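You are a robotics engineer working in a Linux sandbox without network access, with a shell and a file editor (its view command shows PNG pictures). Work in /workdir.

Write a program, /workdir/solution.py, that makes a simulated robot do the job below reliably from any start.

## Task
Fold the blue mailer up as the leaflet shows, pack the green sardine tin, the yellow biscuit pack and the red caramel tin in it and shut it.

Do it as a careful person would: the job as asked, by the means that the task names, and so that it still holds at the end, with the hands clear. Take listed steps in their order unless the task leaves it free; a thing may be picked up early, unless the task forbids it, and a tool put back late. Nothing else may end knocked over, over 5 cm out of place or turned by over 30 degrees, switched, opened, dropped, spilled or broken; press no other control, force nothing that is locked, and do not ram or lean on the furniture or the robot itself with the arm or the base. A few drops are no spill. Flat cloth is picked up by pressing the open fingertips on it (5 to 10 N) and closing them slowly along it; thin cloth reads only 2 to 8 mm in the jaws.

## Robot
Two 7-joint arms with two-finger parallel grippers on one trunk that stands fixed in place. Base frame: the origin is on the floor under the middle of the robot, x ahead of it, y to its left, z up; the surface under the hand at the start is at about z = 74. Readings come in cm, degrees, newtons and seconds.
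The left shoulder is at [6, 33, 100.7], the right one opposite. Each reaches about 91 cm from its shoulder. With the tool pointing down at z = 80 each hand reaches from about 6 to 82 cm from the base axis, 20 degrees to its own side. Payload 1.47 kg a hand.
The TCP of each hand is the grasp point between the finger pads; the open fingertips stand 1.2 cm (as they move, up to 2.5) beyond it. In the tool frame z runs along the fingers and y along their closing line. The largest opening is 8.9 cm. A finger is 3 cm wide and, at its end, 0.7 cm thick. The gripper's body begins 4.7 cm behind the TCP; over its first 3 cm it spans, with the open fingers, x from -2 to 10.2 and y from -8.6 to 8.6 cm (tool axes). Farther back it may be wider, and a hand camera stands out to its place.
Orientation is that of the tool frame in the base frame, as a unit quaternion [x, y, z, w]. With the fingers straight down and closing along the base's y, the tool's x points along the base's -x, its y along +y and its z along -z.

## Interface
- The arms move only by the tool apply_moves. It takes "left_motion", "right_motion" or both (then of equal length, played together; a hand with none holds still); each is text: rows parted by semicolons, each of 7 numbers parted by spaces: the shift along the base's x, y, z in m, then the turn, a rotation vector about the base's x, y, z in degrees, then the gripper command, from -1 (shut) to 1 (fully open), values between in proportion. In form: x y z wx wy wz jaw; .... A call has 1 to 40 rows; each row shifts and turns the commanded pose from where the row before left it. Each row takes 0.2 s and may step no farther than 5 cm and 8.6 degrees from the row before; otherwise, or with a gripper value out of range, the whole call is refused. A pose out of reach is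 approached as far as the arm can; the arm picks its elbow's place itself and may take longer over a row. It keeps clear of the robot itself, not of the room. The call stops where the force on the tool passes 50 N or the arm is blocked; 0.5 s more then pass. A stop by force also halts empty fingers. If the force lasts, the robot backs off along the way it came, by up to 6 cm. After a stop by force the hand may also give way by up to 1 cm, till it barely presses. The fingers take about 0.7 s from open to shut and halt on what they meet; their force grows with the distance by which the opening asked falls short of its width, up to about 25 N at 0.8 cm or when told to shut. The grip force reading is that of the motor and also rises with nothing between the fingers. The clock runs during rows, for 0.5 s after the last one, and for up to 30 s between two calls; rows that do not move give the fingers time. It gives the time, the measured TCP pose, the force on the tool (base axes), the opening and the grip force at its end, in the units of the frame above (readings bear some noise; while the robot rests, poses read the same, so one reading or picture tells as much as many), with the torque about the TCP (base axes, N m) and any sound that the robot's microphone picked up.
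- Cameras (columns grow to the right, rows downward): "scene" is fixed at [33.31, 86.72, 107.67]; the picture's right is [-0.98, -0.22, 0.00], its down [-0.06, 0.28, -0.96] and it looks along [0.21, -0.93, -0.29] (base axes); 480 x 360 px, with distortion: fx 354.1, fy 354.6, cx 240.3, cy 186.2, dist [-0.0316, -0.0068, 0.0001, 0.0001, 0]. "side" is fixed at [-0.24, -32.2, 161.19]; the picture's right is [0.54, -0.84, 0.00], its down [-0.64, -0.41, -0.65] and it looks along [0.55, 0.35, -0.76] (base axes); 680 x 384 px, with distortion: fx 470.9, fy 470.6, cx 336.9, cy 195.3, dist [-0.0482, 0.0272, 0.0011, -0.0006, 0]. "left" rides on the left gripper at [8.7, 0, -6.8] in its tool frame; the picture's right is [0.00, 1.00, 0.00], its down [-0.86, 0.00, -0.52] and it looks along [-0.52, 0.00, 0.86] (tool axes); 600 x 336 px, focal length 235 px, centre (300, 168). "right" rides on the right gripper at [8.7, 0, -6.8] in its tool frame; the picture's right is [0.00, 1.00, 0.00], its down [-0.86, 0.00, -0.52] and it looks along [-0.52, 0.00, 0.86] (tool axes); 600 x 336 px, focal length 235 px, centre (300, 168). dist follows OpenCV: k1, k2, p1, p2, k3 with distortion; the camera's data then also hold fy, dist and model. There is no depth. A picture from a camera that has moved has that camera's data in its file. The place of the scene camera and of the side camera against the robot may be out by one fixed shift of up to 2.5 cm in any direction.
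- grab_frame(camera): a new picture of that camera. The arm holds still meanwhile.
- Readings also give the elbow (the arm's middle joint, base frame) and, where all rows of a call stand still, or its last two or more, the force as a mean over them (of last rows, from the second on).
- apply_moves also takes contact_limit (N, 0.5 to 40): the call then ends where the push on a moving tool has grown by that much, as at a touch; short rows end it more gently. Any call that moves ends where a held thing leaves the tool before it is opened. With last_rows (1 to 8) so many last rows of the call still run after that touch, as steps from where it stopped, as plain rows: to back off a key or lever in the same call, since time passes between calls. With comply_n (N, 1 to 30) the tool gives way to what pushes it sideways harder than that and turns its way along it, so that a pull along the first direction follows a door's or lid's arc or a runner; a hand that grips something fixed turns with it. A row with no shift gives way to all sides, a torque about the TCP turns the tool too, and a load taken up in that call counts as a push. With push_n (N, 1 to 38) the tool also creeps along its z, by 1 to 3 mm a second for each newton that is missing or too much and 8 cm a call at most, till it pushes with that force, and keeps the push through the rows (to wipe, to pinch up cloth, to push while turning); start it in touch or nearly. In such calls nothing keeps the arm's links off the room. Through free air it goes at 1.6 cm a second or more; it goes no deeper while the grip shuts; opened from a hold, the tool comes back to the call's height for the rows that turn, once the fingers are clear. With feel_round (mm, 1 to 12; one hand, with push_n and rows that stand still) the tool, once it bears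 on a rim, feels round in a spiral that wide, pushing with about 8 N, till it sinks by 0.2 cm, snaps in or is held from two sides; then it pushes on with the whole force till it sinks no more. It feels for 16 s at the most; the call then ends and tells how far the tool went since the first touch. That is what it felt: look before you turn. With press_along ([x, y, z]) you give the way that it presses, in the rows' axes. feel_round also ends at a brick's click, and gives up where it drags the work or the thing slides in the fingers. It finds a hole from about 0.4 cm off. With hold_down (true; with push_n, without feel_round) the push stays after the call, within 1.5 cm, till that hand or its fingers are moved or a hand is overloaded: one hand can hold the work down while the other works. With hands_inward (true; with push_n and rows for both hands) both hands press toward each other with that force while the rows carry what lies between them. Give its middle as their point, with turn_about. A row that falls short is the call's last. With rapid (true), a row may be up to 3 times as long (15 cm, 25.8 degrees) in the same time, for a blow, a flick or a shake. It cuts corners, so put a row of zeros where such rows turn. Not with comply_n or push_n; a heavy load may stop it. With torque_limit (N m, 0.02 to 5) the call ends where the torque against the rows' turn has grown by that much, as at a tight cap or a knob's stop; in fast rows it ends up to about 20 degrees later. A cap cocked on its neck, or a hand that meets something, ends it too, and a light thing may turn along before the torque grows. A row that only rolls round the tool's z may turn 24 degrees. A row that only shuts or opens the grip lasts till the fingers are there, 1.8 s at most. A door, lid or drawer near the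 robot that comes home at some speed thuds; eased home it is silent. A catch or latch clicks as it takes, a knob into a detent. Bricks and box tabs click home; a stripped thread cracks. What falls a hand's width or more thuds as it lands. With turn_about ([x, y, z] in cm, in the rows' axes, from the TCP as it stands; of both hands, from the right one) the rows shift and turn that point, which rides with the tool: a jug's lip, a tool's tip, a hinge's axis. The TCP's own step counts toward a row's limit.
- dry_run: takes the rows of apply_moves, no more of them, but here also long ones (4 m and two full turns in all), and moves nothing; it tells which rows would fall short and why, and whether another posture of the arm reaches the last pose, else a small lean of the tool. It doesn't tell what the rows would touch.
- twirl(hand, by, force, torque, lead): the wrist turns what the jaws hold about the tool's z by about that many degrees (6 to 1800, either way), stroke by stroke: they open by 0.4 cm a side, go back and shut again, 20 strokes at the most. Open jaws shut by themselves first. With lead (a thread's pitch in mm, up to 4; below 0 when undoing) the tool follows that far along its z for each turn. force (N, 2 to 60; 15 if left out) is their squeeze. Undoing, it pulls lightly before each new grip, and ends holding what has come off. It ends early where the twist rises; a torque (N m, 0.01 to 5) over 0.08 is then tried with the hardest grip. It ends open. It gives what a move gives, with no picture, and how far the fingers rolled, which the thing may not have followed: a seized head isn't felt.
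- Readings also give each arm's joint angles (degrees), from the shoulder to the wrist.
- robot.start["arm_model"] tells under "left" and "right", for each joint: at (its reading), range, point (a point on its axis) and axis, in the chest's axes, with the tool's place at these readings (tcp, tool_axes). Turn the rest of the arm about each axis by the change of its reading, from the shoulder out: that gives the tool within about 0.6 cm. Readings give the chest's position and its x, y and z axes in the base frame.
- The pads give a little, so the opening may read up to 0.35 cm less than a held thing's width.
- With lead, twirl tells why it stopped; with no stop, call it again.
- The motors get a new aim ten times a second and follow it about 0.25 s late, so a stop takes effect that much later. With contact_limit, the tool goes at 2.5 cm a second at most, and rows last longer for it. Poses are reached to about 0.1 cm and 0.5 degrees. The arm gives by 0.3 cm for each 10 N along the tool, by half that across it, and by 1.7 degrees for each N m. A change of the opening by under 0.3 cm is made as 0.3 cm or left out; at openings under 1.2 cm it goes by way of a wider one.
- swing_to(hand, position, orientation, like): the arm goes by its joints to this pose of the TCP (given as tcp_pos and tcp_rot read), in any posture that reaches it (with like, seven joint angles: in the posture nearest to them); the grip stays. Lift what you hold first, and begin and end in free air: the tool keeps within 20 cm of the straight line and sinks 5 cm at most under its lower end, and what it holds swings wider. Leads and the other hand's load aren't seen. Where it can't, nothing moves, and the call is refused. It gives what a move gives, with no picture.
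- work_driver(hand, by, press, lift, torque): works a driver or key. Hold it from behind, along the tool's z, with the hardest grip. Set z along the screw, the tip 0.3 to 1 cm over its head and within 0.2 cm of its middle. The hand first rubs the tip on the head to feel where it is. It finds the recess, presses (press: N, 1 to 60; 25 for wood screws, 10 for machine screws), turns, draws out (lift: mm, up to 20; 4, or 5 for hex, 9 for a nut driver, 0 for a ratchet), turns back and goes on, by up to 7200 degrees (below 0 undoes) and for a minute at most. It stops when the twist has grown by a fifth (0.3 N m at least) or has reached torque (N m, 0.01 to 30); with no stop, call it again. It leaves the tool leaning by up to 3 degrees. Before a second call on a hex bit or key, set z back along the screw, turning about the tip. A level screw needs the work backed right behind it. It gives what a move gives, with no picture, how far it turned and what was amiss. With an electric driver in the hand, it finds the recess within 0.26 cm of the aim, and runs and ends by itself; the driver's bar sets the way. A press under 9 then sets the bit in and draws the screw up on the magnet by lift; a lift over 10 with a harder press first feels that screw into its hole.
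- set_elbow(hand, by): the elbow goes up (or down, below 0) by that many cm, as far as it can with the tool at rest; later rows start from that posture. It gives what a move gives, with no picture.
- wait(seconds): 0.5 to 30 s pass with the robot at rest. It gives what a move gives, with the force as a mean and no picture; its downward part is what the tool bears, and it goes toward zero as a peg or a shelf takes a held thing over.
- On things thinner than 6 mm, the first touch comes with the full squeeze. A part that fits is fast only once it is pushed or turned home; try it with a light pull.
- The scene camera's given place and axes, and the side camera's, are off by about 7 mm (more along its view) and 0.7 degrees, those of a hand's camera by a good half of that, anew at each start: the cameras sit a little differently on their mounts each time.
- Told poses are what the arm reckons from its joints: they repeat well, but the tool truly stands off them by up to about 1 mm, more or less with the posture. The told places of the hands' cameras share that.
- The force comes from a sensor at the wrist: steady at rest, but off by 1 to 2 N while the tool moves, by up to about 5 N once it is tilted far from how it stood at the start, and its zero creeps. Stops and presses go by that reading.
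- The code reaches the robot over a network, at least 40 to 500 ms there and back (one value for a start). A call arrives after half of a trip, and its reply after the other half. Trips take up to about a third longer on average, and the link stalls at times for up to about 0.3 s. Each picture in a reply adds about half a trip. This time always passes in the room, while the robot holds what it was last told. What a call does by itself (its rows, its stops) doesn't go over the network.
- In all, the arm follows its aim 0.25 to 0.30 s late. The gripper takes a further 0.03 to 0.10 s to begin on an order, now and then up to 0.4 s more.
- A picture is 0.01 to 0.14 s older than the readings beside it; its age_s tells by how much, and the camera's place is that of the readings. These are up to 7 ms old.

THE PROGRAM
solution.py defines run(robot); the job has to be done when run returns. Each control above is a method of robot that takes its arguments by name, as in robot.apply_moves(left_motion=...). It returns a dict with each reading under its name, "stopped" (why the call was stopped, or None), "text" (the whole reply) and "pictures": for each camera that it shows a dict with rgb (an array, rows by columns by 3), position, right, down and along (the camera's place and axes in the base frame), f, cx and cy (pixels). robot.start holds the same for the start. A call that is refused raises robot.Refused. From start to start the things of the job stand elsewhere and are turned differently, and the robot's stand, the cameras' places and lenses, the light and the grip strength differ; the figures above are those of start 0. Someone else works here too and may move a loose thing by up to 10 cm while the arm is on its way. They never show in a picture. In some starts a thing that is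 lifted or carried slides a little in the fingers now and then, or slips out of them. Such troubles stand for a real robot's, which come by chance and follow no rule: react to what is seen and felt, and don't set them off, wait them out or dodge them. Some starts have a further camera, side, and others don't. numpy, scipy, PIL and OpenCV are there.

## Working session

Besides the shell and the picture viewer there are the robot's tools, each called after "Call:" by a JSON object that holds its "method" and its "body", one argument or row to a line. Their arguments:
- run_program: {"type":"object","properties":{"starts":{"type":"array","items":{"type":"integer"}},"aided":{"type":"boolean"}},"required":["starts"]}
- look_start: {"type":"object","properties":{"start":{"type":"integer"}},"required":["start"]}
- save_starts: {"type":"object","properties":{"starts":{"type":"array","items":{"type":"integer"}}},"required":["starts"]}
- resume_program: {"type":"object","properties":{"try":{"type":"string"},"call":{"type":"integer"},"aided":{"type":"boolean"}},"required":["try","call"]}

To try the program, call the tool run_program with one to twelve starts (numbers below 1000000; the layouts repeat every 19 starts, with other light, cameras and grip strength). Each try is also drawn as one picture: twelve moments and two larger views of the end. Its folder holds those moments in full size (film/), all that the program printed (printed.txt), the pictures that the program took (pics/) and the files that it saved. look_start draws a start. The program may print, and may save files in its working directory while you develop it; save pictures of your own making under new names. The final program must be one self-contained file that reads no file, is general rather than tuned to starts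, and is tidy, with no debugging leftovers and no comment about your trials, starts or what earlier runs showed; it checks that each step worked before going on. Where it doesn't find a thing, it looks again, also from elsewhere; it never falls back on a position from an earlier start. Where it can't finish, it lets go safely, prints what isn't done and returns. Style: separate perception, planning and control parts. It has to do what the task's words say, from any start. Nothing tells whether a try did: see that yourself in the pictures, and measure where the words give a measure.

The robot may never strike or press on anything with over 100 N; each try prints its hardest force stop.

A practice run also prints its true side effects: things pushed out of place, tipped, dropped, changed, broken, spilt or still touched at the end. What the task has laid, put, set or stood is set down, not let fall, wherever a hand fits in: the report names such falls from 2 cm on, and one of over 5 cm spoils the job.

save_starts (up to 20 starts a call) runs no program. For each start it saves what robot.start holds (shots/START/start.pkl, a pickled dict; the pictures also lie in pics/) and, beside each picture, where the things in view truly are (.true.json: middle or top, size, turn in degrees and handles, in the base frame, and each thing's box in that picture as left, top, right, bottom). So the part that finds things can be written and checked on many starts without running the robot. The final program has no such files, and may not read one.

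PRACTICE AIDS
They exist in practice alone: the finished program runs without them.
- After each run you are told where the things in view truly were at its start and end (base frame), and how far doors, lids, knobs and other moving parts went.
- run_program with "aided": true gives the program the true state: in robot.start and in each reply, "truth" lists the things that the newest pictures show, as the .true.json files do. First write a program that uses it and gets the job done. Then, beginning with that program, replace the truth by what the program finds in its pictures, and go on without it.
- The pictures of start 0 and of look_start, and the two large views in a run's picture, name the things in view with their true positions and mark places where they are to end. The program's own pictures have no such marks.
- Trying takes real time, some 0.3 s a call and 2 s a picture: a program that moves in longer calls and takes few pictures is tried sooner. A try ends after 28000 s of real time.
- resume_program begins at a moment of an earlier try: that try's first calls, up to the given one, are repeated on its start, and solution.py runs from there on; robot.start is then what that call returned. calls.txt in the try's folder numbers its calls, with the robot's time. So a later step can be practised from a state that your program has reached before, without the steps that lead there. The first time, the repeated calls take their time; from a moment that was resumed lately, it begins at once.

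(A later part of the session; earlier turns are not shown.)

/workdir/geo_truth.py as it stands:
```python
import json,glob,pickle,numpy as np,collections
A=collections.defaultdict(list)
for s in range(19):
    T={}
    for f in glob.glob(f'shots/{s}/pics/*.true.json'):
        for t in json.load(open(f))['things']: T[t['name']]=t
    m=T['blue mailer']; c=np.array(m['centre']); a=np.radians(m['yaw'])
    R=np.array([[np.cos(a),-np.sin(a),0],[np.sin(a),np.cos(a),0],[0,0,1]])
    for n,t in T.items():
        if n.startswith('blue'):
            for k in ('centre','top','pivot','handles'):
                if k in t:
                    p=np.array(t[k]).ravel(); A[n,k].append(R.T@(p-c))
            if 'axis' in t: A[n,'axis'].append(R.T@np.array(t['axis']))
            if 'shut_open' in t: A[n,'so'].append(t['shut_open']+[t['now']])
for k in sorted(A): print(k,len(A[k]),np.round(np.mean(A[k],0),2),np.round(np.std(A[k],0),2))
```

```bash
cd /workdir; ls; ls runs; cat dev/lib1.py; cat L; cat dev/show.py
```

```text
L
dev
geo_truth.py
ls_truth.py
pics
runs
shots
solution.py
start0
002_start0
003_start13
004_start13
005_start13
006_start7
007_start7
008_start7
009_start7
010_start7
011_start7
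012_start7
013_start7
014_start13
015_start13
016_start13
import numpy as np, cv2, pickle, time, json
from scipy.spatial.transform import Rotation as Rot

def rz(d): return Rot.from_euler('z', d, degrees=True).as_matrix()
def ry(d): return Rot.from_euler('y', d, degrees=True).as_matrix()
def rx(d): return Rot.from_euler('x', d, degrees=True).as_matrix()
def V(*a): return np.array(a, float)
def unit(v): return np.asarray(v, float) / np.linalg.norm(v)
def sind(a): return np.sin(np.radians(a))
def cosd(a): return np.cos(np.radians(a))
DOWN = np.diag([-1., 1., -1.])
HANDS = ('left', 'right')
def tipz(w): return -2.99 + np.sqrt(5.5 ** 2 - (w / 2 - .9) ** 2)
def down(cam):
    "tool straight down, camera side at this azimuth"
    return rz(cam - 180) @ DOWN
def fm(v, n=1): return '(' + ','.join(('%.*f' % (n, x)).replace('0.', '.') if abs(x) < 1 else '%.*f' % (n, x) for x in v) + ')'
LOG = open('log.txt', 'w')
def log(*a):
    print(*a, file=LOG); LOG.flush()
SHORT = {'front wall':'F','back wall':'B','left front ear':'lfe','right front ear':'rfe','left back ear':'lbe','right back ear':'rbe','left outer wall':'lo','left wall top':'lt','left inner wall':'li','right outer wall':'ro','right wall top':'rt','right inner wall':'ri','lid':'L','tuck flap':'T','left lid wing':'lw','right lid wing':'rw'}


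class ArmModel:
    """Forward and inverse kinematics of one arm from the screw axes that the robot reports."""

    def __init__(self, start, hand):
        model = start['arm_model'][hand]
        chest = np.array(start['chest position'], float)
        self.at = np.radians(model['at'])
        self.limits = np.radians(model['range'])
        self.points = np.array(model['point'], float) + chest
        self.axes = np.array([unit(a) for a in model['axis']])
        self.tcp = np.array(model['tcp'], float) + chest
        self.tool = Rot.from_matrix(np.array(model['tool_axes'], float).T).as_matrix()

    def forward(self, q):
        """Tool position and rotation, and each joint's point and axis, at joint angles q (radians)."""
        turns = Rot.from_rotvec(self.axes * (q - self.at)[:, None]).as_matrix()
        R, t = np.eye(3), np.zeros(3)
        points, axes = np.empty((7, 3)), np.empty((7, 3))
        for i in range(7):
            points[i], axes[i] = R @ self.points[i] + t, R @ self.axes[i]
            R = R @ turns[i]
            t = points[i] - R @ self.points[i]
        return R @ self.tcp + t, R @ self.tool, points, axes

    def solve(self, q, p, R, rounds=12):
        """Joint angles near q that give the pose, and what is left of the error (cm)."""
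        for _ in range(rounds):
            here, turned, points, axes = self.forward(q)
            error = np.r_[p - here, 20 * Rot.from_matrix(R @ turned.T).as_rotvec()]
            if np.linalg.norm(error) < 0.05:
                break
            J = np.c_[np.cross(axes, here - points), 20 * axes].T
            q = q + J.T @ np.linalg.solve(J @ J.T + 2 * np.eye(6), error)
        return q, np.linalg.norm(error)

    def follow(self, q, poses):
        """Joint angles at the end of a path, and the least margin to a joint's end on the way (degrees)."""
        margin = 180.0
        for p, R in poses:
            q, error = self.solve(q, p, R)
            room = np.degrees(np.minimum(q - self.limits[:, 0], self.limits[:, 1] - q).min())
            margin = min(margin, room, 180.0 if error < 0.3 else -10 * error)
        return q, margin

class Halt(Exception): pass
def run(robot):
    try: main(robot)
    except Halt: log('HALT')

class Rig:
    def __init__(s, robot, n=0):
        s.robot = robot; s.last = robot.start; s.n = n; s.T = {}; s.lenient = False
        s.cmd = {h: s.pose(h) for h in HANDS}
        s.w = {h: s.last[h + '_grip_width'] for h in HANDS}
        s.note(robot.start)
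        st = robot.start if 'arm_model' in robot.start else pickle.load(open('/workdir/shots/0/start.pkl', 'rb'))
        s.arm = {h: ArmModel(st, h) for h in HANDS}
        s.frame()
    def note(s, r):
        s.seen = {t['name']: t for t in r.get('truth', [])}
        s.T.update(s.seen)
    def frame(s):
        m = s.T['blue mailer']
        s.O = V(*m['centre'][:2], 74.0); yaw = m['yaw']
        for n, sg in (('back wall', 1), ('front wall', -1)):
            if 'blue mailer ' + n in s.seen:
                a = sg * V(*s.T['blue mailer ' + n]['axis']); yaw = (yaw + np.degrees(np.arctan2(a[1], a[0]))) / 2; break
        s.B = rz(yaw)
    def pose(s, h):
        return np.array(s.last[h + '_tcp_pos'], float), Rot.from_quat(s.last[h + '_tcp_rot']).as_matrix()
    def state(s):
        a = ' '.join('%s=%.0f' % (v, s.seen['blue mailer ' + k]['now']) for k, v in SHORT.items() if 'blue mailer ' + k in s.seen and abs(s.seen['blue mailer ' + k]['now']) > .5)
        m = s.seen.get('blue mailer')
        b = ' box=%s y%.0f t%.0f' % (fm(m['centre']), m['yaw'], m['tilt']) if m else ''
        old, s.oldb = getattr(s, 'oldb', ''), b
        return a + (b if b != old else '')
    def report(s, tag, hands):
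        t = ''
        for h in hands:
            p, R = s.pose(h)
            t += ' %s:%s e%s f%s' % (h[0], fm(s.tip(h), 1), fm(s.B.T @ (p - s.cmd[h][0]), 2), fm(s.B.T @ s.last[h + '_force'], 1))
        for h in HANDS:
            if h not in hands and np.linalg.norm(s.last[h + '_force']) > 2: t += ' %s:f%s' % (h[0], fm(s.B.T @ s.last[h + '_force'], 0))
        extra = [l for l in s.last['text'].split('\n') if not any(l.startswith(k) for k in ('clock', 'left_', 'right_', 'chest', 'left joints', 'right joints', 'truth'))]
        log('#%d %s t=%.0f%s | %s %s' % (s.n, tag, s.last['clock'], t, s.state(), extra or ''))
    def tcp(s, tip, R, w, pt=(0, 0, 0)):
        "box-frame fingertip pose -> base TCP pose"
        R = s.B @ R
        return s.O + s.B @ np.asarray(tip, float) - R @ (V(0, 0, tipz(w)) + pt), R, w
    def rows(s, h, way, step, turn):
        out = []; p0, R0 = s.cmd[h]
        for (p, R, w), n in zip(way, step):
            rv = Rot.from_matrix(R @ R0.T).as_rotvec(degrees=True)
            out += [' '.join('%.6f' % v for v in [*((p - p0) / n / 100), *(rv / n), np.clip(w / 8.87 * 2 - 1, -1, 1)])] * n
            p0, R0 = p, R
        return out
    def play(s, tag='', step=3.0, turn=8.0, hold=0, **kw):
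        ways = {h: kw.pop(h) for h in HANDS if h in kw}
        ways = {h: (w if isinstance(w, list) else [w]) for h, w in ways.items()}
        m = max(len(w) for w in ways.values())
        ways = {h: w + [w[-1]] * (m - len(w) + hold) for h, w in ways.items()}
        ns = np.ones(m + hold, int)
        for h, way in ways.items():
            p0, R0 = s.cmd[h]
            for i, (p, R, w) in enumerate(way):
                ns[i] = max(ns[i], np.ceil(np.linalg.norm(p - p0) / step - 1e-6), np.ceil(np.degrees(Rot.from_matrix(R @ R0.T).magnitude()) / turn - 1e-6))
                p0, R0 = p, R
        rows = {h: s.rows(h, w, ns, turn) for h, w in ways.items()}
        for i in range(0, ns.sum(), 40):
            s.last = s.robot.apply_moves(**{h + '_motion': ';'.join(r[i:i + 40]) for h, r in rows.items()}, **kw); s.n += 1
            s.note(s.last)
            if s.last['stopped']: break
        for h, w in ways.items():
            s.cmd[h] = w[-1][:2]; s.w[h] = w[-1][2]
        s.report(tag, ways)
        if 'short by' in s.last['text'] and not s.lenient: raise Halt
        for h in ways:
            if s.last['stopped'] or 'push_n' in kw or 'short' in s.last['text']: s.cmd[h] = s.pose(h)
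        return s.last
    def shift(s, h, d, w=None):
        return s.cmd[h][0] + s.B @ V(*d), s.cmd[h][1], s.w[h] if w is None else w
    def ang(s, k):
        return s.T['blue mailer ' + {v: k for k, v in SHORT.items()}[k]]['now']
    def tip(s, h, pt=(0, 0, 0)):
        p, R = s.pose(h)
        return s.B.T @ (p + R @ (V(0, 0, tipz(s.last[h + '_grip_width'])) + pt) - s.O)
    def pic(s, cam):
        r = s.robot.grab_frame(camera=cam); s.n += 1; s.note(r)
        log('#%d pic %s | %s' % (s.n, cam, s.state()))
        c = r['pictures'][cam]
        cv2.imwrite('p%03d_%s.png' % (s.n, cam), c['rgb'][..., ::-1])
        pickle.dump(dict({k: v for k, v in c.items() if k != 'rgb'}, truth=s.seen), open('p%03d_%s.pkl' % (s.n, cam), 'wb'))
        return c
    def yaw_to(s, h, tip, cam, w, via):
        "travel with the tool down, camera azimuth (box frame) going from via to cam without wrapping"
        p0 = s.cmd[h][0]; p1 = s.tcp(tip, down(cam), w)[0]
        return [(p0 + (p1 - p0) * k / 6, s.B @ down(via + (cam - via) * k / 6), w) for k in range(1, 7)]
    def route(s, h, goal, lift=0):
        "waypoints to goal, rolling about the tool's z whichever way the wrist allows"
        p0, R0 = s.cmd[h]; p1, R1, w = goal
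        z0, z1 = R0[:, 2], R1[:, 2]
        ax = np.cross(z0, z1); sw = ax / (np.linalg.norm(ax) + 1e-9) * np.arctan2(np.linalg.norm(ax), z0 @ z1)
        D = (Rot.from_rotvec(sw).as_matrix() @ R0).T @ R1
        roll = np.degrees(np.arctan2(D[1, 0], D[0, 0]))
        best = None
        for r in (roll, roll - 360 * np.sign(roll)):
            n = int(max(1, np.ceil(np.hypot(r, np.degrees(np.linalg.norm(sw))) / 7.9), np.ceil(np.linalg.norm(p1 - p0) / 3)))
            way = [(p0 + (p1 - p0) * t + V(0, 0, lift * np.sin(np.pi * t)), Rot.from_rotvec(sw * t).as_matrix() @ R0 @ rz(r * t), w) for t in np.arange(1, n + 1) / n]
            q, m = s.arm[h].follow(np.radians(s.last[h + '_joint angles']), [x[:2] for x in way[1::2] + way[-1:]])
            sc = min(m, 20) - abs(r) / 1000
            if best is None or sc > best[0]: best = sc, way, q, m
        s.pred = np.degrees(best[2]).round()
        if best[3] < 5: log('   route margin', h, round(best[3], 1), s.pred)
        return best[1]
#!/bin/bash
cat $(ls -d /workdir/runs/* | tail -1)/log.txt | sed 's/the force on the tool changed by as much as was asked; the commanded pose now lies on the row.s line, as far along as the tool got/TOUCH/; s/  */ /g' | cut -c1-${1:-330}
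import sys,glob,cv2,numpy as np
# show.py run scale cols names...
import os
if os.path.exists('/workdir/pics/a.png'): os.remove('/workdir/pics/a.png')
run=sorted(glob.glob('/workdir/runs/*'))[-1] if sys.argv[1]=='-' else glob.glob('/workdir/runs/%03d_*'%int(sys.argv[1]))[0]
sc=float(sys.argv[2]); cols=int(sys.argv[3]); ims=[]
names=sys.argv[4:]
fs=[]
if not names: fs=sorted(glob.glob(run+'/p[0-9]*.png'))
for n in names:
    fs+=sorted(glob.glob(run+'/p%03d_*.png'%int(n))) if n.isdigit() else sorted(glob.glob(run+'/'+n))
for f in fs:
    im=cv2.imread(f); im=cv2.resize(im,None,fx=sc,fy=sc,interpolation=cv2.INTER_CUBIC if sc>1 else cv2.INTER_AREA)
    cv2.putText(im,f.split('/')[-1][:-4],(5,20),0,.6,(0,0,255),2); ims.append(im)
H=max(i.shape[0] for i in ims);W=max(i.shape[1] for i in ims)
ims=[cv2.copyMakeBorder(i,0,H-i.shape[0],0,W-i.shape[1],0) for i in ims]
while len(ims)%cols: ims.append(ims[0]*0)
cv2.imwrite('/workdir/pics/a.png',np.vstack([np.hstack(ims[i:i+cols]) for i in range(0,len(ims),cols)]))
```

View /workdir/start0/pics/000_side.png

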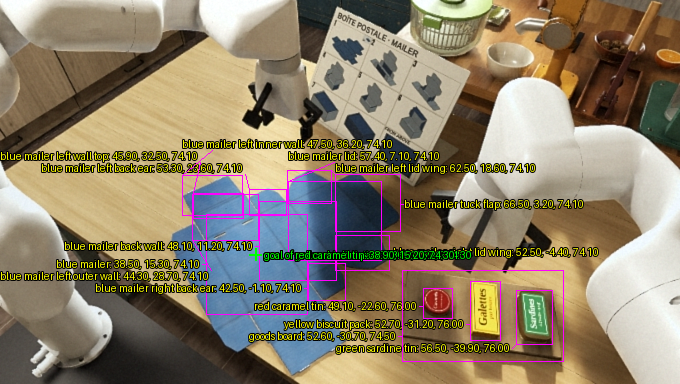

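```bash
cd /workdir; ls runs/002_start0 runs/002_start0/pics pics dev; python3 - <<'E'
import json
t=json.load(open('shots/7/pics/000_side.true.json')) if __import__('os').path.exists('shots/7/pics/000_side.true.json') else None
import glob
print(glob.glob('shots/7/**/*',recursive=True))
if t:
    for x in (t if isinstance(t,list) else t.get('things',t)):
        print(x)
E
```

```text
dev:
kin.py
lib0.py
lib1.py
rect.py
show.py

pics:
a.png
all_scene.png
all_side.png
blank1.png
blank2.png
leaf1.png
leaf2.png

runs/002_start0:
blank1.pkl
blank1.png
blank2.pkl
blank2.png
calls.txt
film
film.png
leaf1.pkl
leaf1.png
leaf2.pkl
leaf2.png
pics
printed.txt
solution.py

runs/002_start0/pics:
000_left.json
000_left.png
000_right.json
000_right.png
000_scene.json
000_scene.png
000_side.json
000_side.png
002_left.json
002_left.png
004_left.json
004_left.png
007_left.json
007_left.png
009_left.json
009_left.png
['shots/7/start.pkl', 'shots/7/pics', 'shots/7/pics/000_scene.png', 'shots/7/pics/000_left.json', 'shots/7/pics/000_left.png', 'shots/7/pics/000_side.true.json', 'shots/7/pics/000_scene.json', 'shots/7/pics/000_scene.true.json', 'shots/7/pics/000_right.true.json', 'shots/7/pics/000_right.png', 'shots/7/pics/000_left.true.json', 'shots/7/pics/000_side.json', 'shots/7/pics/000_right.json', 'shots/7/pics/000_side.png']
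{'name': 'blue mailer', 'centre': [53.8, 21.2, 74.1], 'size': [21.6, 13.3, 0.3], 'yaw': -96.0, 'tilt': 0, 'foot_top_z': [74.0, 74.3], 'box': [319, 212, 380, 262]}
{'name': 'green sardine tin', 'centre': [47.0, -22.1, 76.0], 'size': [10.2, 5.6, 2.0], 'yaw': -68.0, 'tilt': 0, 'foot_top_z': [75.0, 77.0], 'box': [389, 157, 405, 175]}
{'name': 'blue mailer inside', 'top': [54.2, 21.2, 74.3], 'size': [17.2, 10.6], 'yaw': -96.0}
{'name': 'yellow biscuit pack', 'centre': [55.8, -18.5, 76.0], 'size': [11.0, 5.0, 2.0], 'yaw': -68.0, 'tilt': 0, 'foot_top_z': [75.0, 77.0], 'box': [364, 158, 381, 178]}
{'name': 'red caramel tin', 'centre': [64.4, -15.0, 76.0], 'size': [5.5, 5.5, 2.0], 'yaw': -68.0, 'tilt': 0, 'foot_top_z': [75.0, 77.0], 'box': [342, 163, 356, 174]}
{'name': 'blue mailer front wall', 'centre': [43.5, 22.4, 74.1], 'moves': 'turns', 'axis': [0.11, 0.99, 0.0], 'pivot': [47.2, 22.0, 74.1], 'now': 0.0, 'shut_open': [90.0, 0.0], 'box': [358, 222, 400, 269]}
{'name': 'blue mailer right front ear', 'centre': [42.2, 8.9, 74.1], 'handles': [[42.3, 6.4, 74.1]], 'moves': 'turns', 'axis': [-0.99, 0.11, 0.0], 'pivot': [42.3, 11.9, 74.1], 'now': -0.0, 'shut_open': [90.0, 0.0], 'box': [381, 212, 402, 227]}
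{'name': 'goods board', 'centre': [56.2, -18.3, 74.5], 'size': [15.0, 30.0, 1.0], 'yaw': -68.0, 'tilt': 0, 'foot_top_z': [74.0, 75.0], 'box': [332, 158, 412, 184]}
{'name': 'blue mailer right outer wall', 'centre': [52.3, 6.7, 74.1], 'moves': 'turns', 'axis': [-0.99, 0.11, 0.0], 'pivot': [52.7, 10.5, 74.1], 'now': 0.0, 'shut_open': [90.0, 0.0], 'box': [344, 200, 387, 221]}
{'name': 'blue mailer right wall top', 'centre': [51.8, 2.7, 74.1], 'moves': 'turns', 'axis': [-0.99, 0.11, 0.0], 'pivot': [51.9, 3.0, 74.1], 'now': 0.0, 'shut_open': [90.0, 0.0], 'box': [353, 199, 386, 209]}
{'name': 'blue mailer right inner wall', 'centre': [51.4, -1.3, 74.1], 'handles': [[51.1, -4.3, 74.1]], 'moves': 'turns', 'axis': [-0.99, 0.11, 0.0], 'pivot': [51.8, 2.3, 74.1], 'now': 0.0, 'shut_open': [90.0, 0.0], 'box': [354, 189, 392, 208]}
{'name': 'blue mailer left front ear', 'centre': [45.1, 35.8, 74.1], 'handles': [[45.7, 38.1, 74.1]], 'moves': 'turns', 'axis': [0.99, -0.11, 0.0], 'pivot': [44.5, 32.8, 74.1], 'now': -0.0, 'shut_open': [90.0, 0.0], 'box': [352, 262, 379, 280]}
{'name': 'blue mailer back wall', 'centre': [64.2, 20.1, 74.1], 'moves': 'turns', 'axis': [-0.11, -0.99, 0.0], 'pivot': [60.4, 20.5, 74.1], 'now': -0.0, 'shut_open': [90.0, 0.0], 'box': [298, 208, 344, 250]}
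{'name': 'blue mailer right back ear', 'centre': [62.6, 6.7, 74.1], 'handles': [[61.9, 4.3, 74.1]], 'moves': 'turns', 'axis': [-0.99, 0.11, 0.0], 'pivot': [63.1, 9.7, 74.1], 'now': 0.0, 'shut_open': [90.0, 0.0], 'box': [325, 199, 349, 212]}
{'name': 'blue mailer left outer wall', 'centre': [55.4, 35.8, 74.1], 'moves': 'turns', 'axis': [0.99, -0.11, 0.0], 'pivot': [55.0, 32.0, 74.1], 'now': 0.0, 'shut_open': [90.0, 0.0], 'box': [308, 251, 358, 280]}
{'name': 'blue mailer left wall top', 'centre': [55.8, 39.8, 74.1], 'moves': 'turns', 'axis': [0.99, -0.11, 0.0], 'pivot': [55.8, 39.5, 74.1], 'now': 0.0, 'shut_open': [90.0, 0.0], 'box': [308, 266, 348, 280]}
```

View /workdir/pics/leaf2.png

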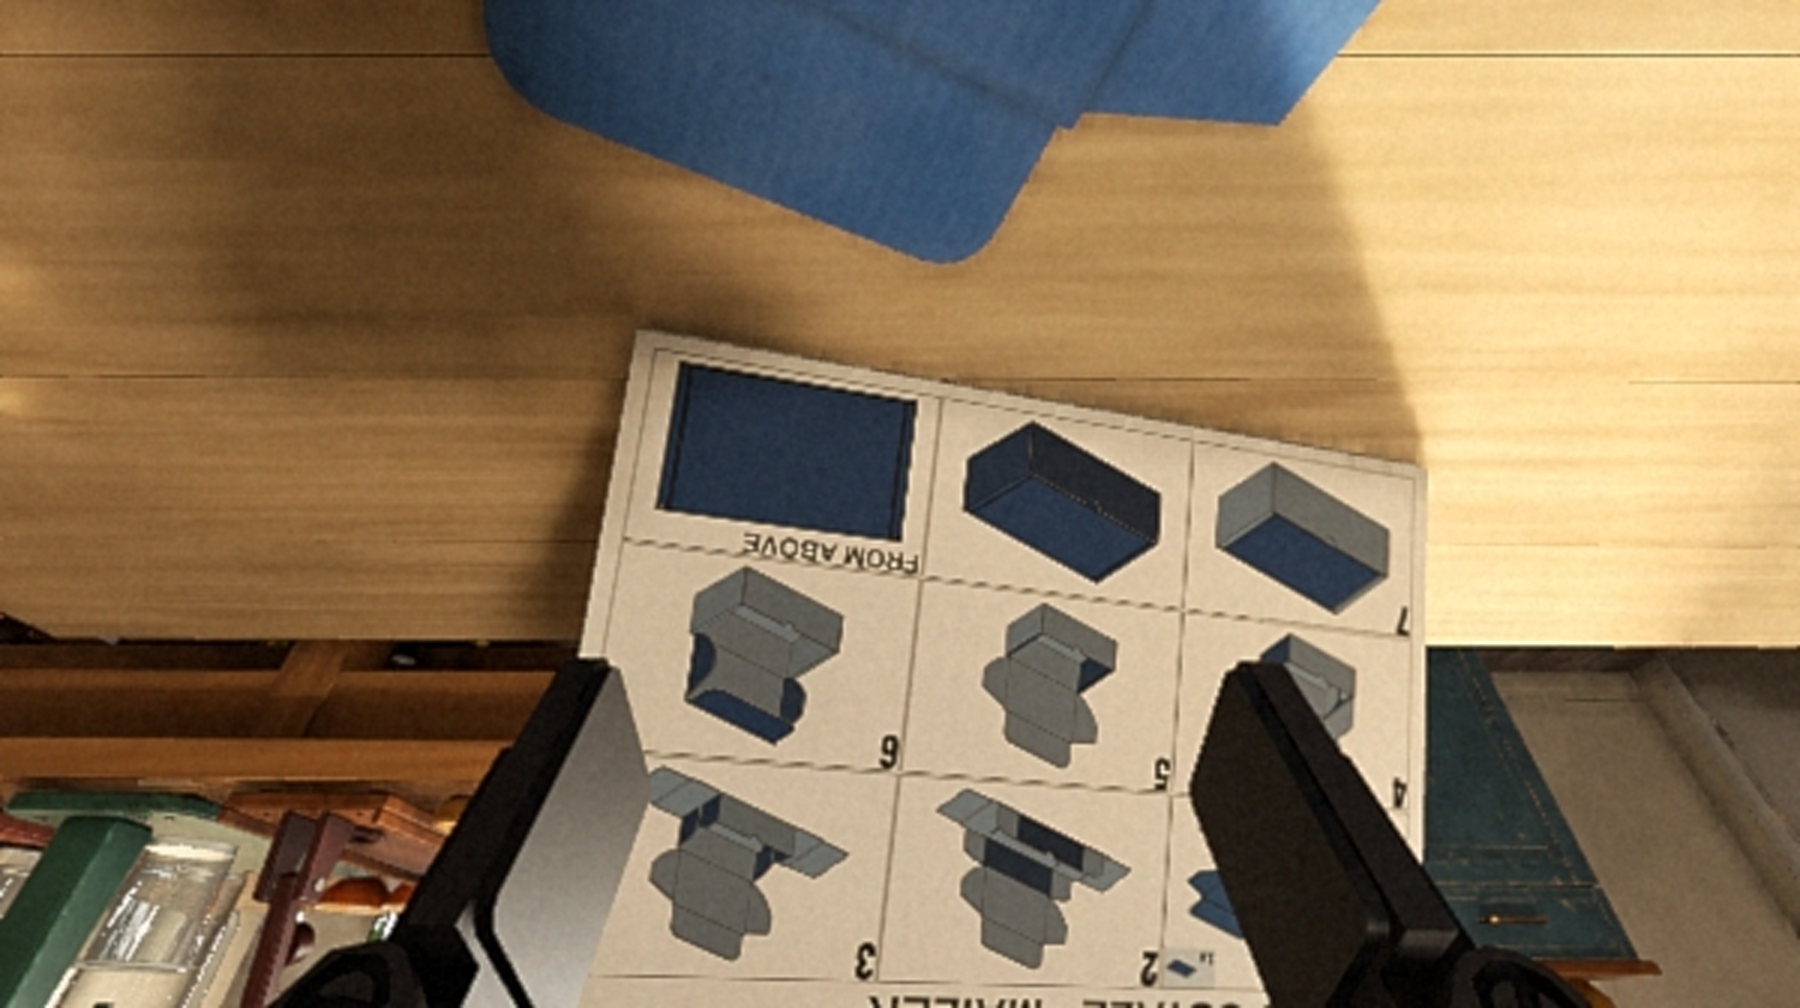

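View /workdir/pics/blank1.png

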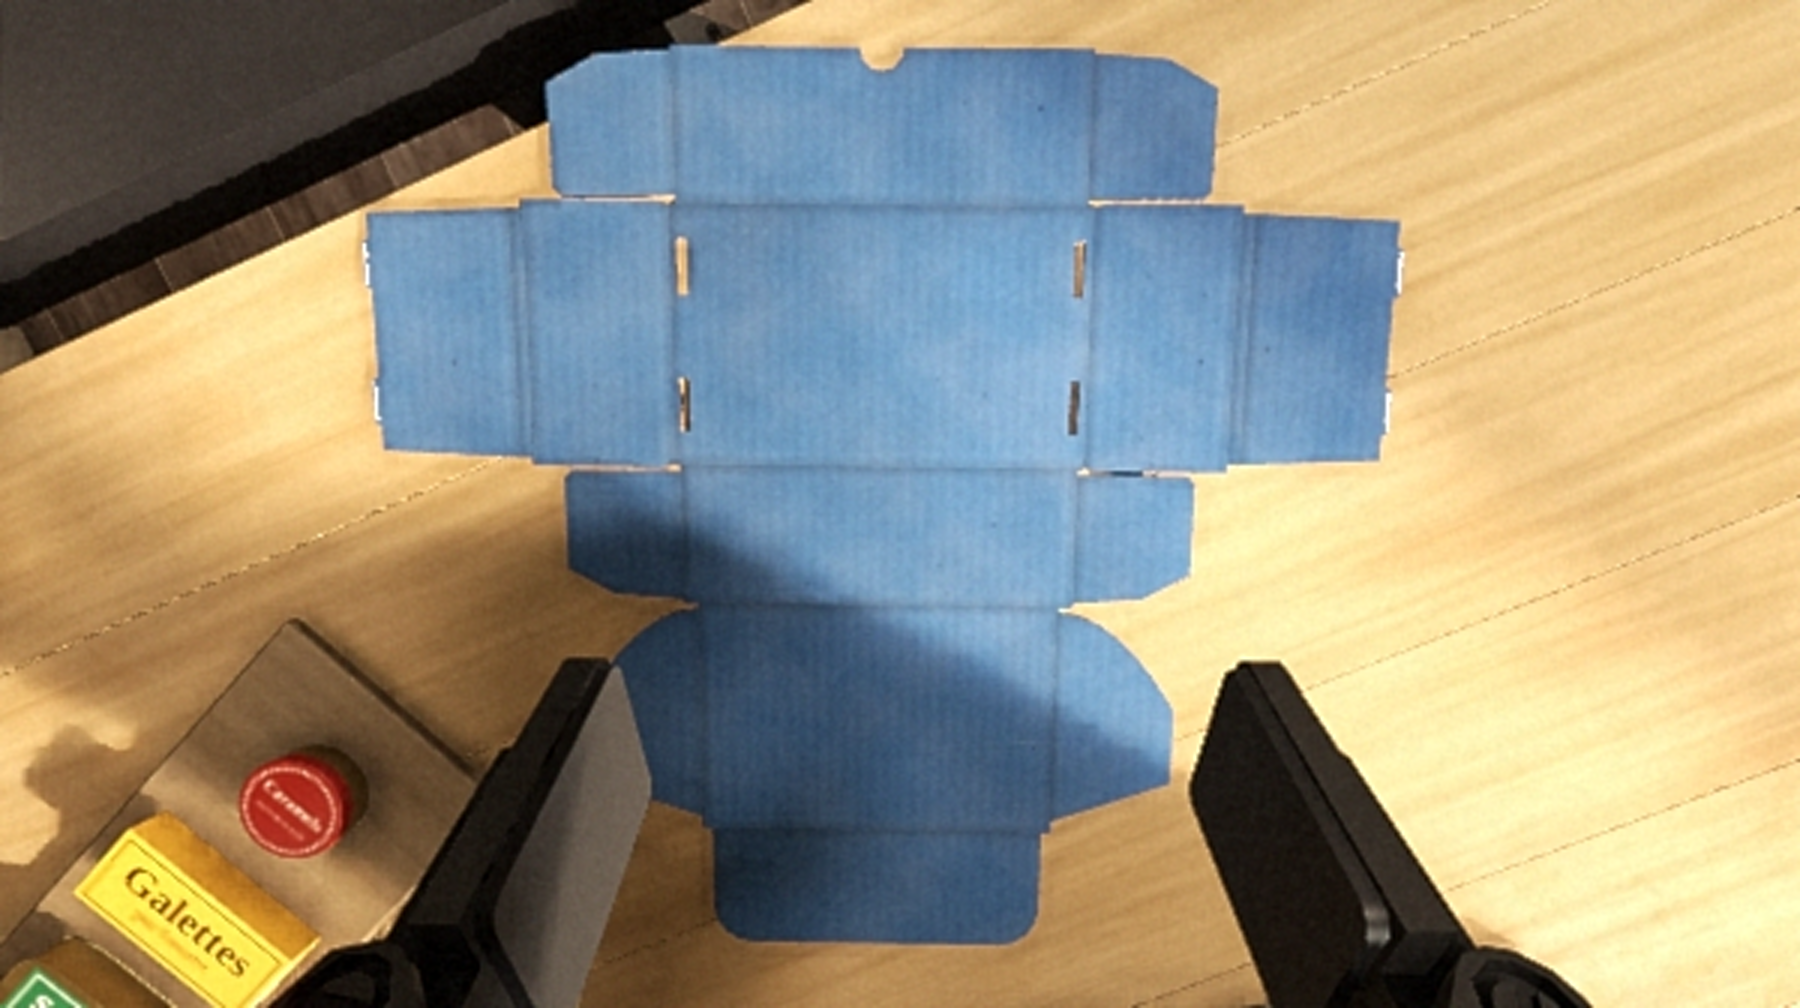

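View /workdir/pics/all_scene.png

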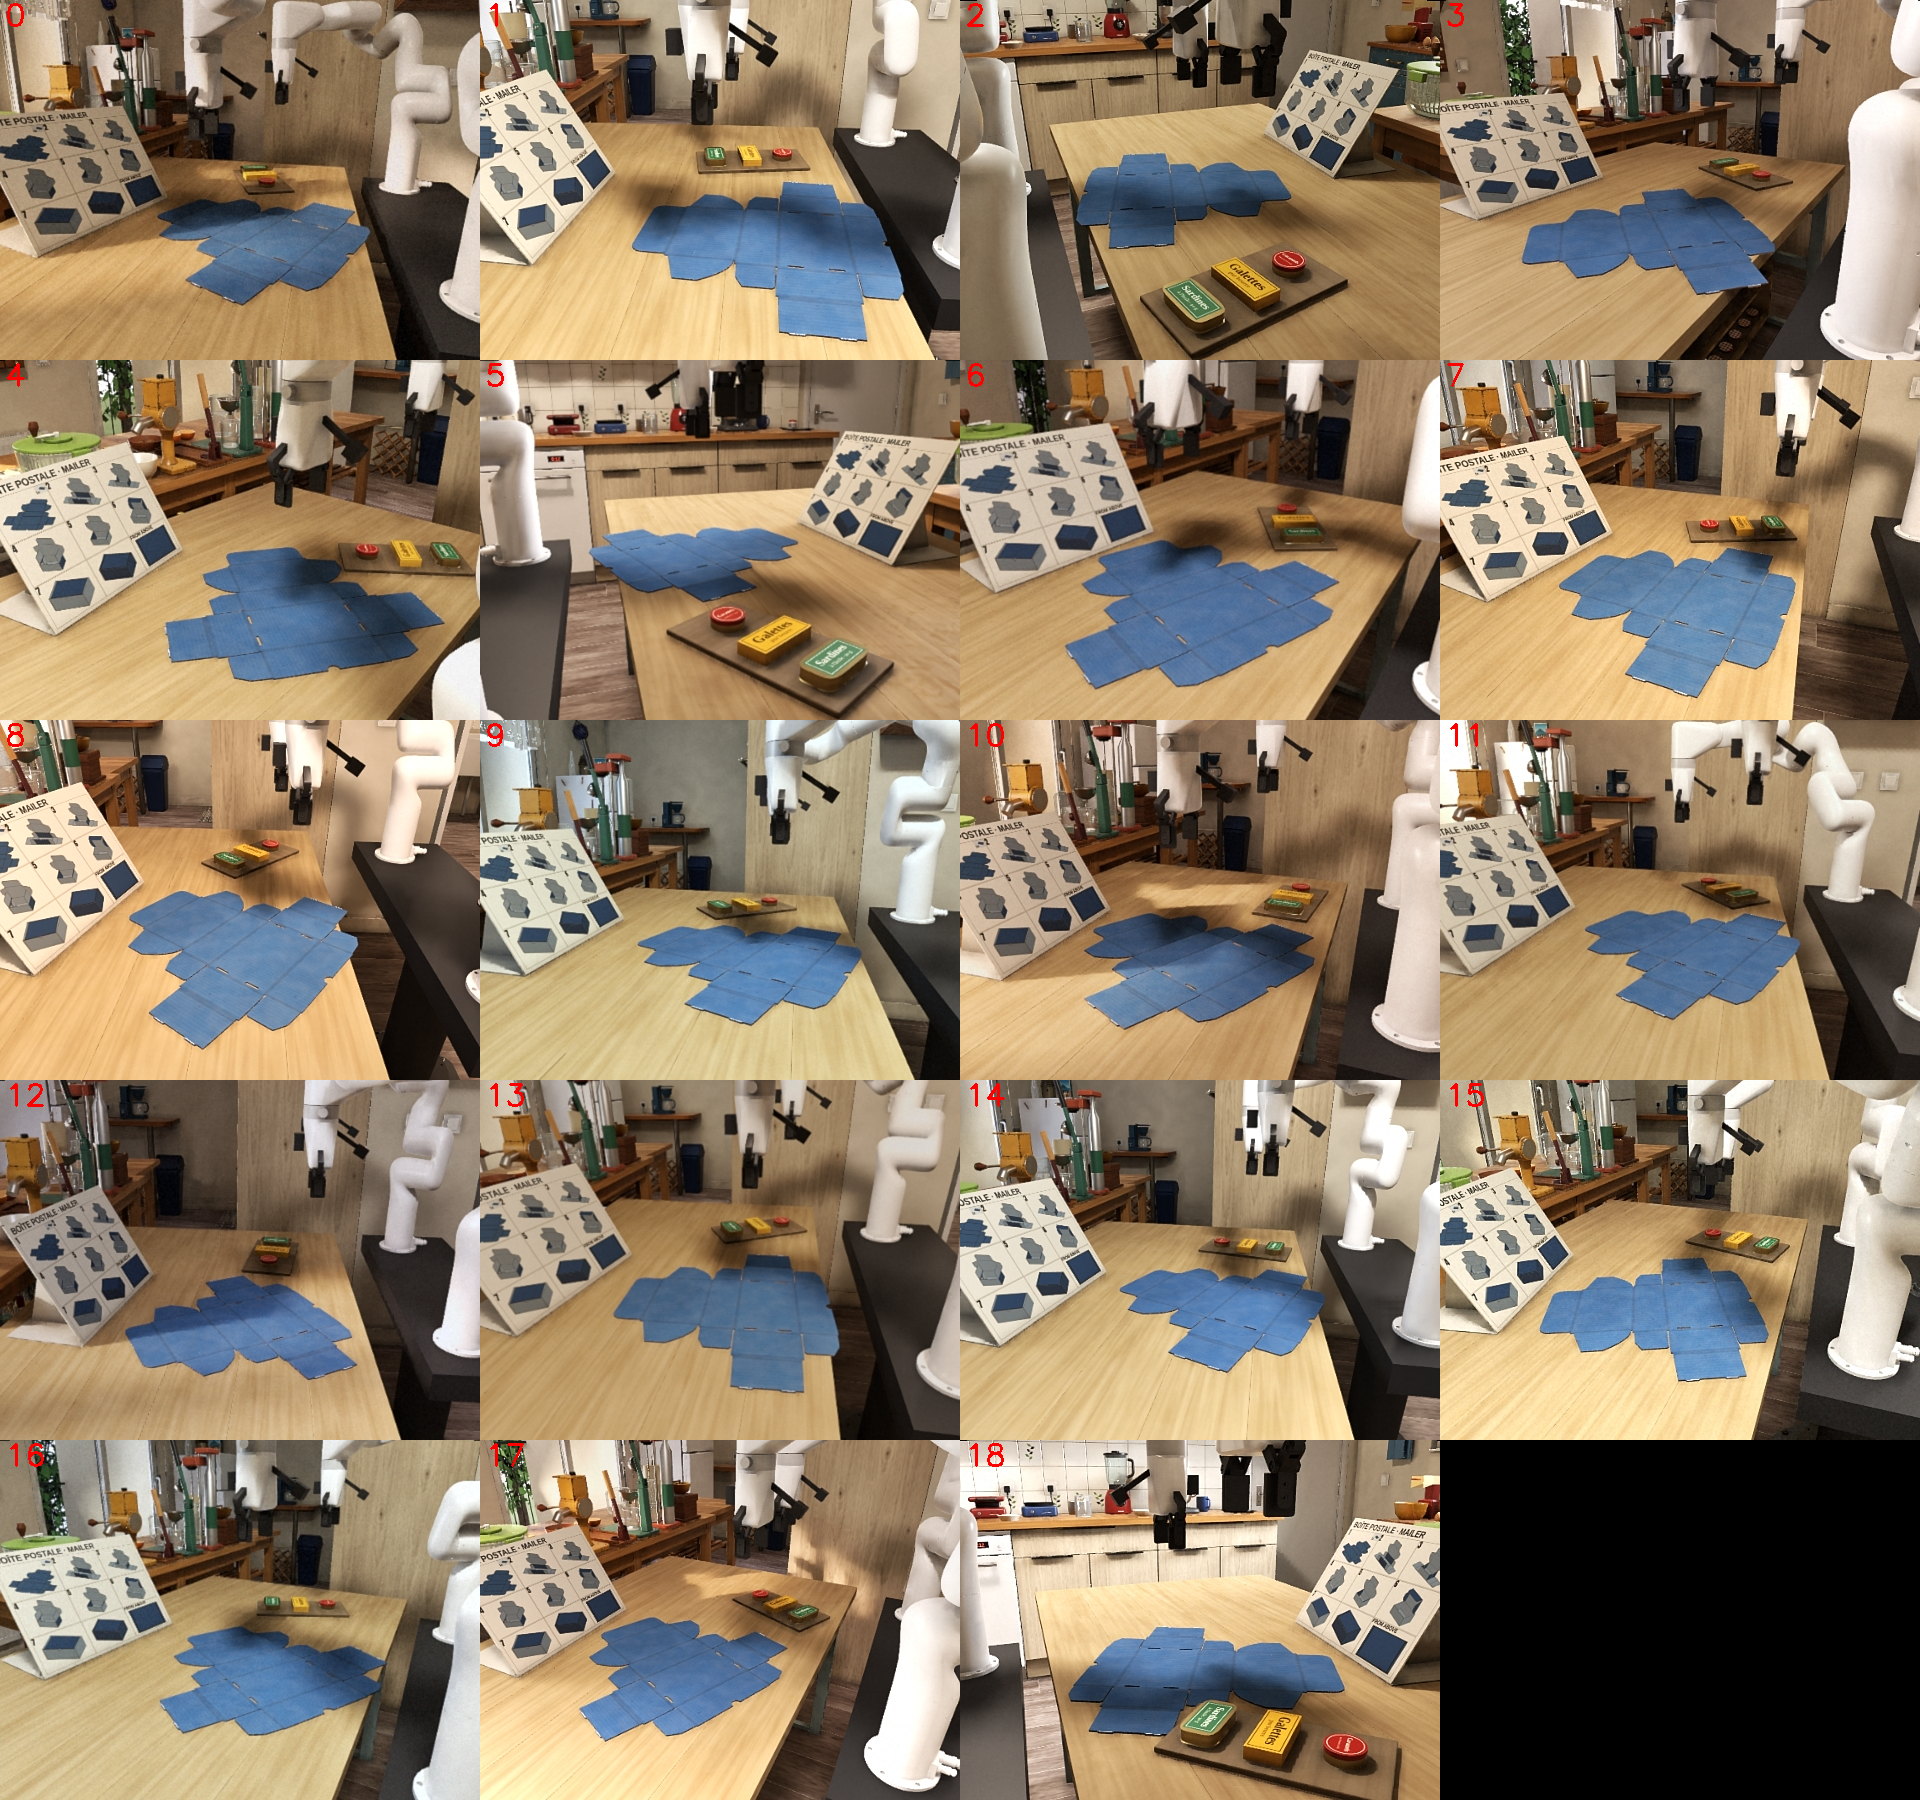

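```bash
cd /workdir; cat runs/008_start7/log.txt | cut -c1-250 | head -7; sed -n '/^def main/,$p' runs/013_start7/solution.py; python3 geo_truth.py 2>/dev/null | head -30
```

```text
#5 press t=16 l:(-6.1,1.6,1.1) e(.02,.09,-.06) f(.6,-8.2,24.9) |  box=(53.8,21.2,74.1) y-96 t0 
#6 pad t=19 r:(6.0,-10.6,1.0) e(.05,-.05,.02) f(-.0,.2,.1) l:f(1,-8,25) |  
#7 touch t=21 r:(6.1,-10.6,.2) e(.06,-.06,.88) f(-.0,.1,.3) l:f(1,-7,25) |  ["stopped in row 7 (right hand): the force on the tool changed by as much as was asked; the commanded pose now lies on the row's line, as far along as the tool got"]
#8 edge t=23 r:(6.1,-10.1,.2) e(.03,-.91,.02) f(.1,.2,.1) l:f(1,-7,25) |  ["stopped in row 6 (right hand): the force on the tool changed by as much as was asked; the commanded pose now lies on the row's line, as far along as the tool got"]
[  6.09193443 -14.47870573  -0.08191312]
#9 load t=25 r:(6.1,-9.8,.2) e(-.02,.02,-.03) f(-.3,-.7,1.0) l:f(1,-7,24) |  box=(53.9,21.2,74.1) y-96 t0 
#10 arc3 t=27 r:(6.1,-9.7,.6) e(.02,.04,-.05) f(.1,.0,.1) l:f(1,-7,25) |  
def main(robot):
    g = Rig(robot, 5); t0 = time.time()
    g.play('turn', right=g.route('right', g.tcp((14, -14, 12), down(-90), 0)))
    log(g.pred, g.last['right_joint angles'])
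    for name, lean, load, lat in [('a', 0, .5, 0), ('b', -2, .5, 0), ('c', 0, .5, 20), ('d', 2, .8, 0)]:
        g.frame(); w = 0
        RR = rx(lean) @ ry(lat) @ down(-90)
        pt = V(-1.5, 0, 0)
        g.play(name, right=g.tcp((3, -14.8, .7), RR, w, pt), hold=2)
        g.play('touch', right=g.tcp((3, -14.8, -1), RR, w, pt), contact_limit=3, step=.2)
        z = g.tip('right', pt)[2]
        r0 = 7.5 - load
        g.play('load', right=g.tcp((3, -6.65 - r0, z), RR, w, pt), step=.25, hold=1)
        log(g.tip('right', pt))
        def at(a): return g.tcp((3, -6.65 - r0 * cosd(a), z + r0 * sind(a)), RR, w, pt)
        g.play('arc', right=[at(a) for a in range(3, 19, 3)])
        if g.ang('F') > 5: g.play('arc', right=[at(a) for a in range(21, 40, 3)])
        g.play('back', right=g.shift('right', (0, -2.5, 0)), step=.5, hold=2)
        if g.ang('F') > 5: break
    g.pic('right')
('blue mailer', 'centre') 19 [0. 0. 0.] [0. 0. 0.]
('blue mailer back wall', 'axis') 19 [ 1. -0.  0.] [0. 0. 0.]
('blue mailer back wall', 'centre') 19 [1.000e-02 1.041e+01 0.000e+00] [0.05 0.03 0.  ]
('blue mailer back wall', 'pivot') 19 [0.02 6.64 0.  ] [0.04 0.04 0.  ]
('blue mailer back wall', 'so') 19 [90.  0.  0.] [0. 0. 0.]
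('blue mailer front wall', 'axis') 16 [-1.  0.  0.] [0. 0. 0.]
('blue mailer front wall', 'centre') 16 [-1.000e-02 -1.039e+01  0.000e+00] [0.07 0.04 0.  ]
('blue mailer front wall', 'pivot') 16 [-0.01 -6.66  0.  ] [0.06 0.04 0.  ]
('blue mailer front wall', 'so') 16 [90.  0.  0.] [0. 0. 0.]
('blue mailer inside', 'top') 19 [0.01 0.4  0.2 ] [0.05 0.04 0.  ]
('blue mailer left back ear', 'axis') 14 [0. 1. 0.] [0. 0. 0.]
('blue mailer left back ear', 'centre') 14 [-13.51  10.27   0.  ] [0.06 0.08 0.  ]
('blue mailer left back ear', 'handles') 14 [-15.92   9.88   0.  ] [0.06 0.09 0.  ]
('blue mailer left back ear', 'pivot') 14 [-10.48  10.49   0.  ] [0.07 0.05 0.  ]
('blue mailer left back ear', 'so') 14 [90.  0.  0.] [0. 0. 0.]
('blue mailer left front ear', 'axis') 10 [0. 1. 0.] [0. 0. 0.]
('blue mailer left front ear', 'centre') 10 [-13.52 -10.25   0.  ] [0.05 0.07 0.  ]
('blue mailer left front ear', 'handles') 10 [-15.95  -9.88   0.  ] [0.04 0.08 0.  ]
('blue mailer left front ear', 'pivot') 10 [-10.5  -10.47   0.  ] [0.04 0.06 0.  ]
('blue mailer left front ear', 'so') 10 [90.  0.  0.] [0. 0. 0.]
('blue mailer left inner wall', 'axis') 6 [0. 1. 0.] [0. 0. 0.]
('blue mailer left inner wall', 'centre') 6 [-2.272e+01  1.000e-02  0.000e+00] [0.03 0.09 0.  ]
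('blue mailer left inner wall', 'handles') 6 [-25.65   0.03   0.  ] [0.05 0.11 0.  ]
('blue mailer left inner wall', 'pivot') 6 [-19.     0.02   0.  ] [0.05 0.11 0.  ]
('blue mailer left inner wall', 'so') 6 [90.  0.  0.] [0. 0. 0.]
('blue mailer left lid wing', 'axis') 6 [0. 1. 0.] [0. 0. 0.]
('blue mailer left lid wing', 'centre') 6 [-1.248e+01  2.074e+01  2.000e-02] [0.09 0.06 0.04]
('blue mailer left lid wing', 'handles') 6 [-1.541e+01  2.206e+01  2.000e-02] [0.09 0.09 0.04]
('blue mailer left lid wing', 'pivot') 6 [-9.650e+00  2.051e+01  2.000e-02] [0.09 0.06 0.04]
('blue mailer left lid wing', 'so') 6 [90.  0.  0.] [0. 0. 0.]
```

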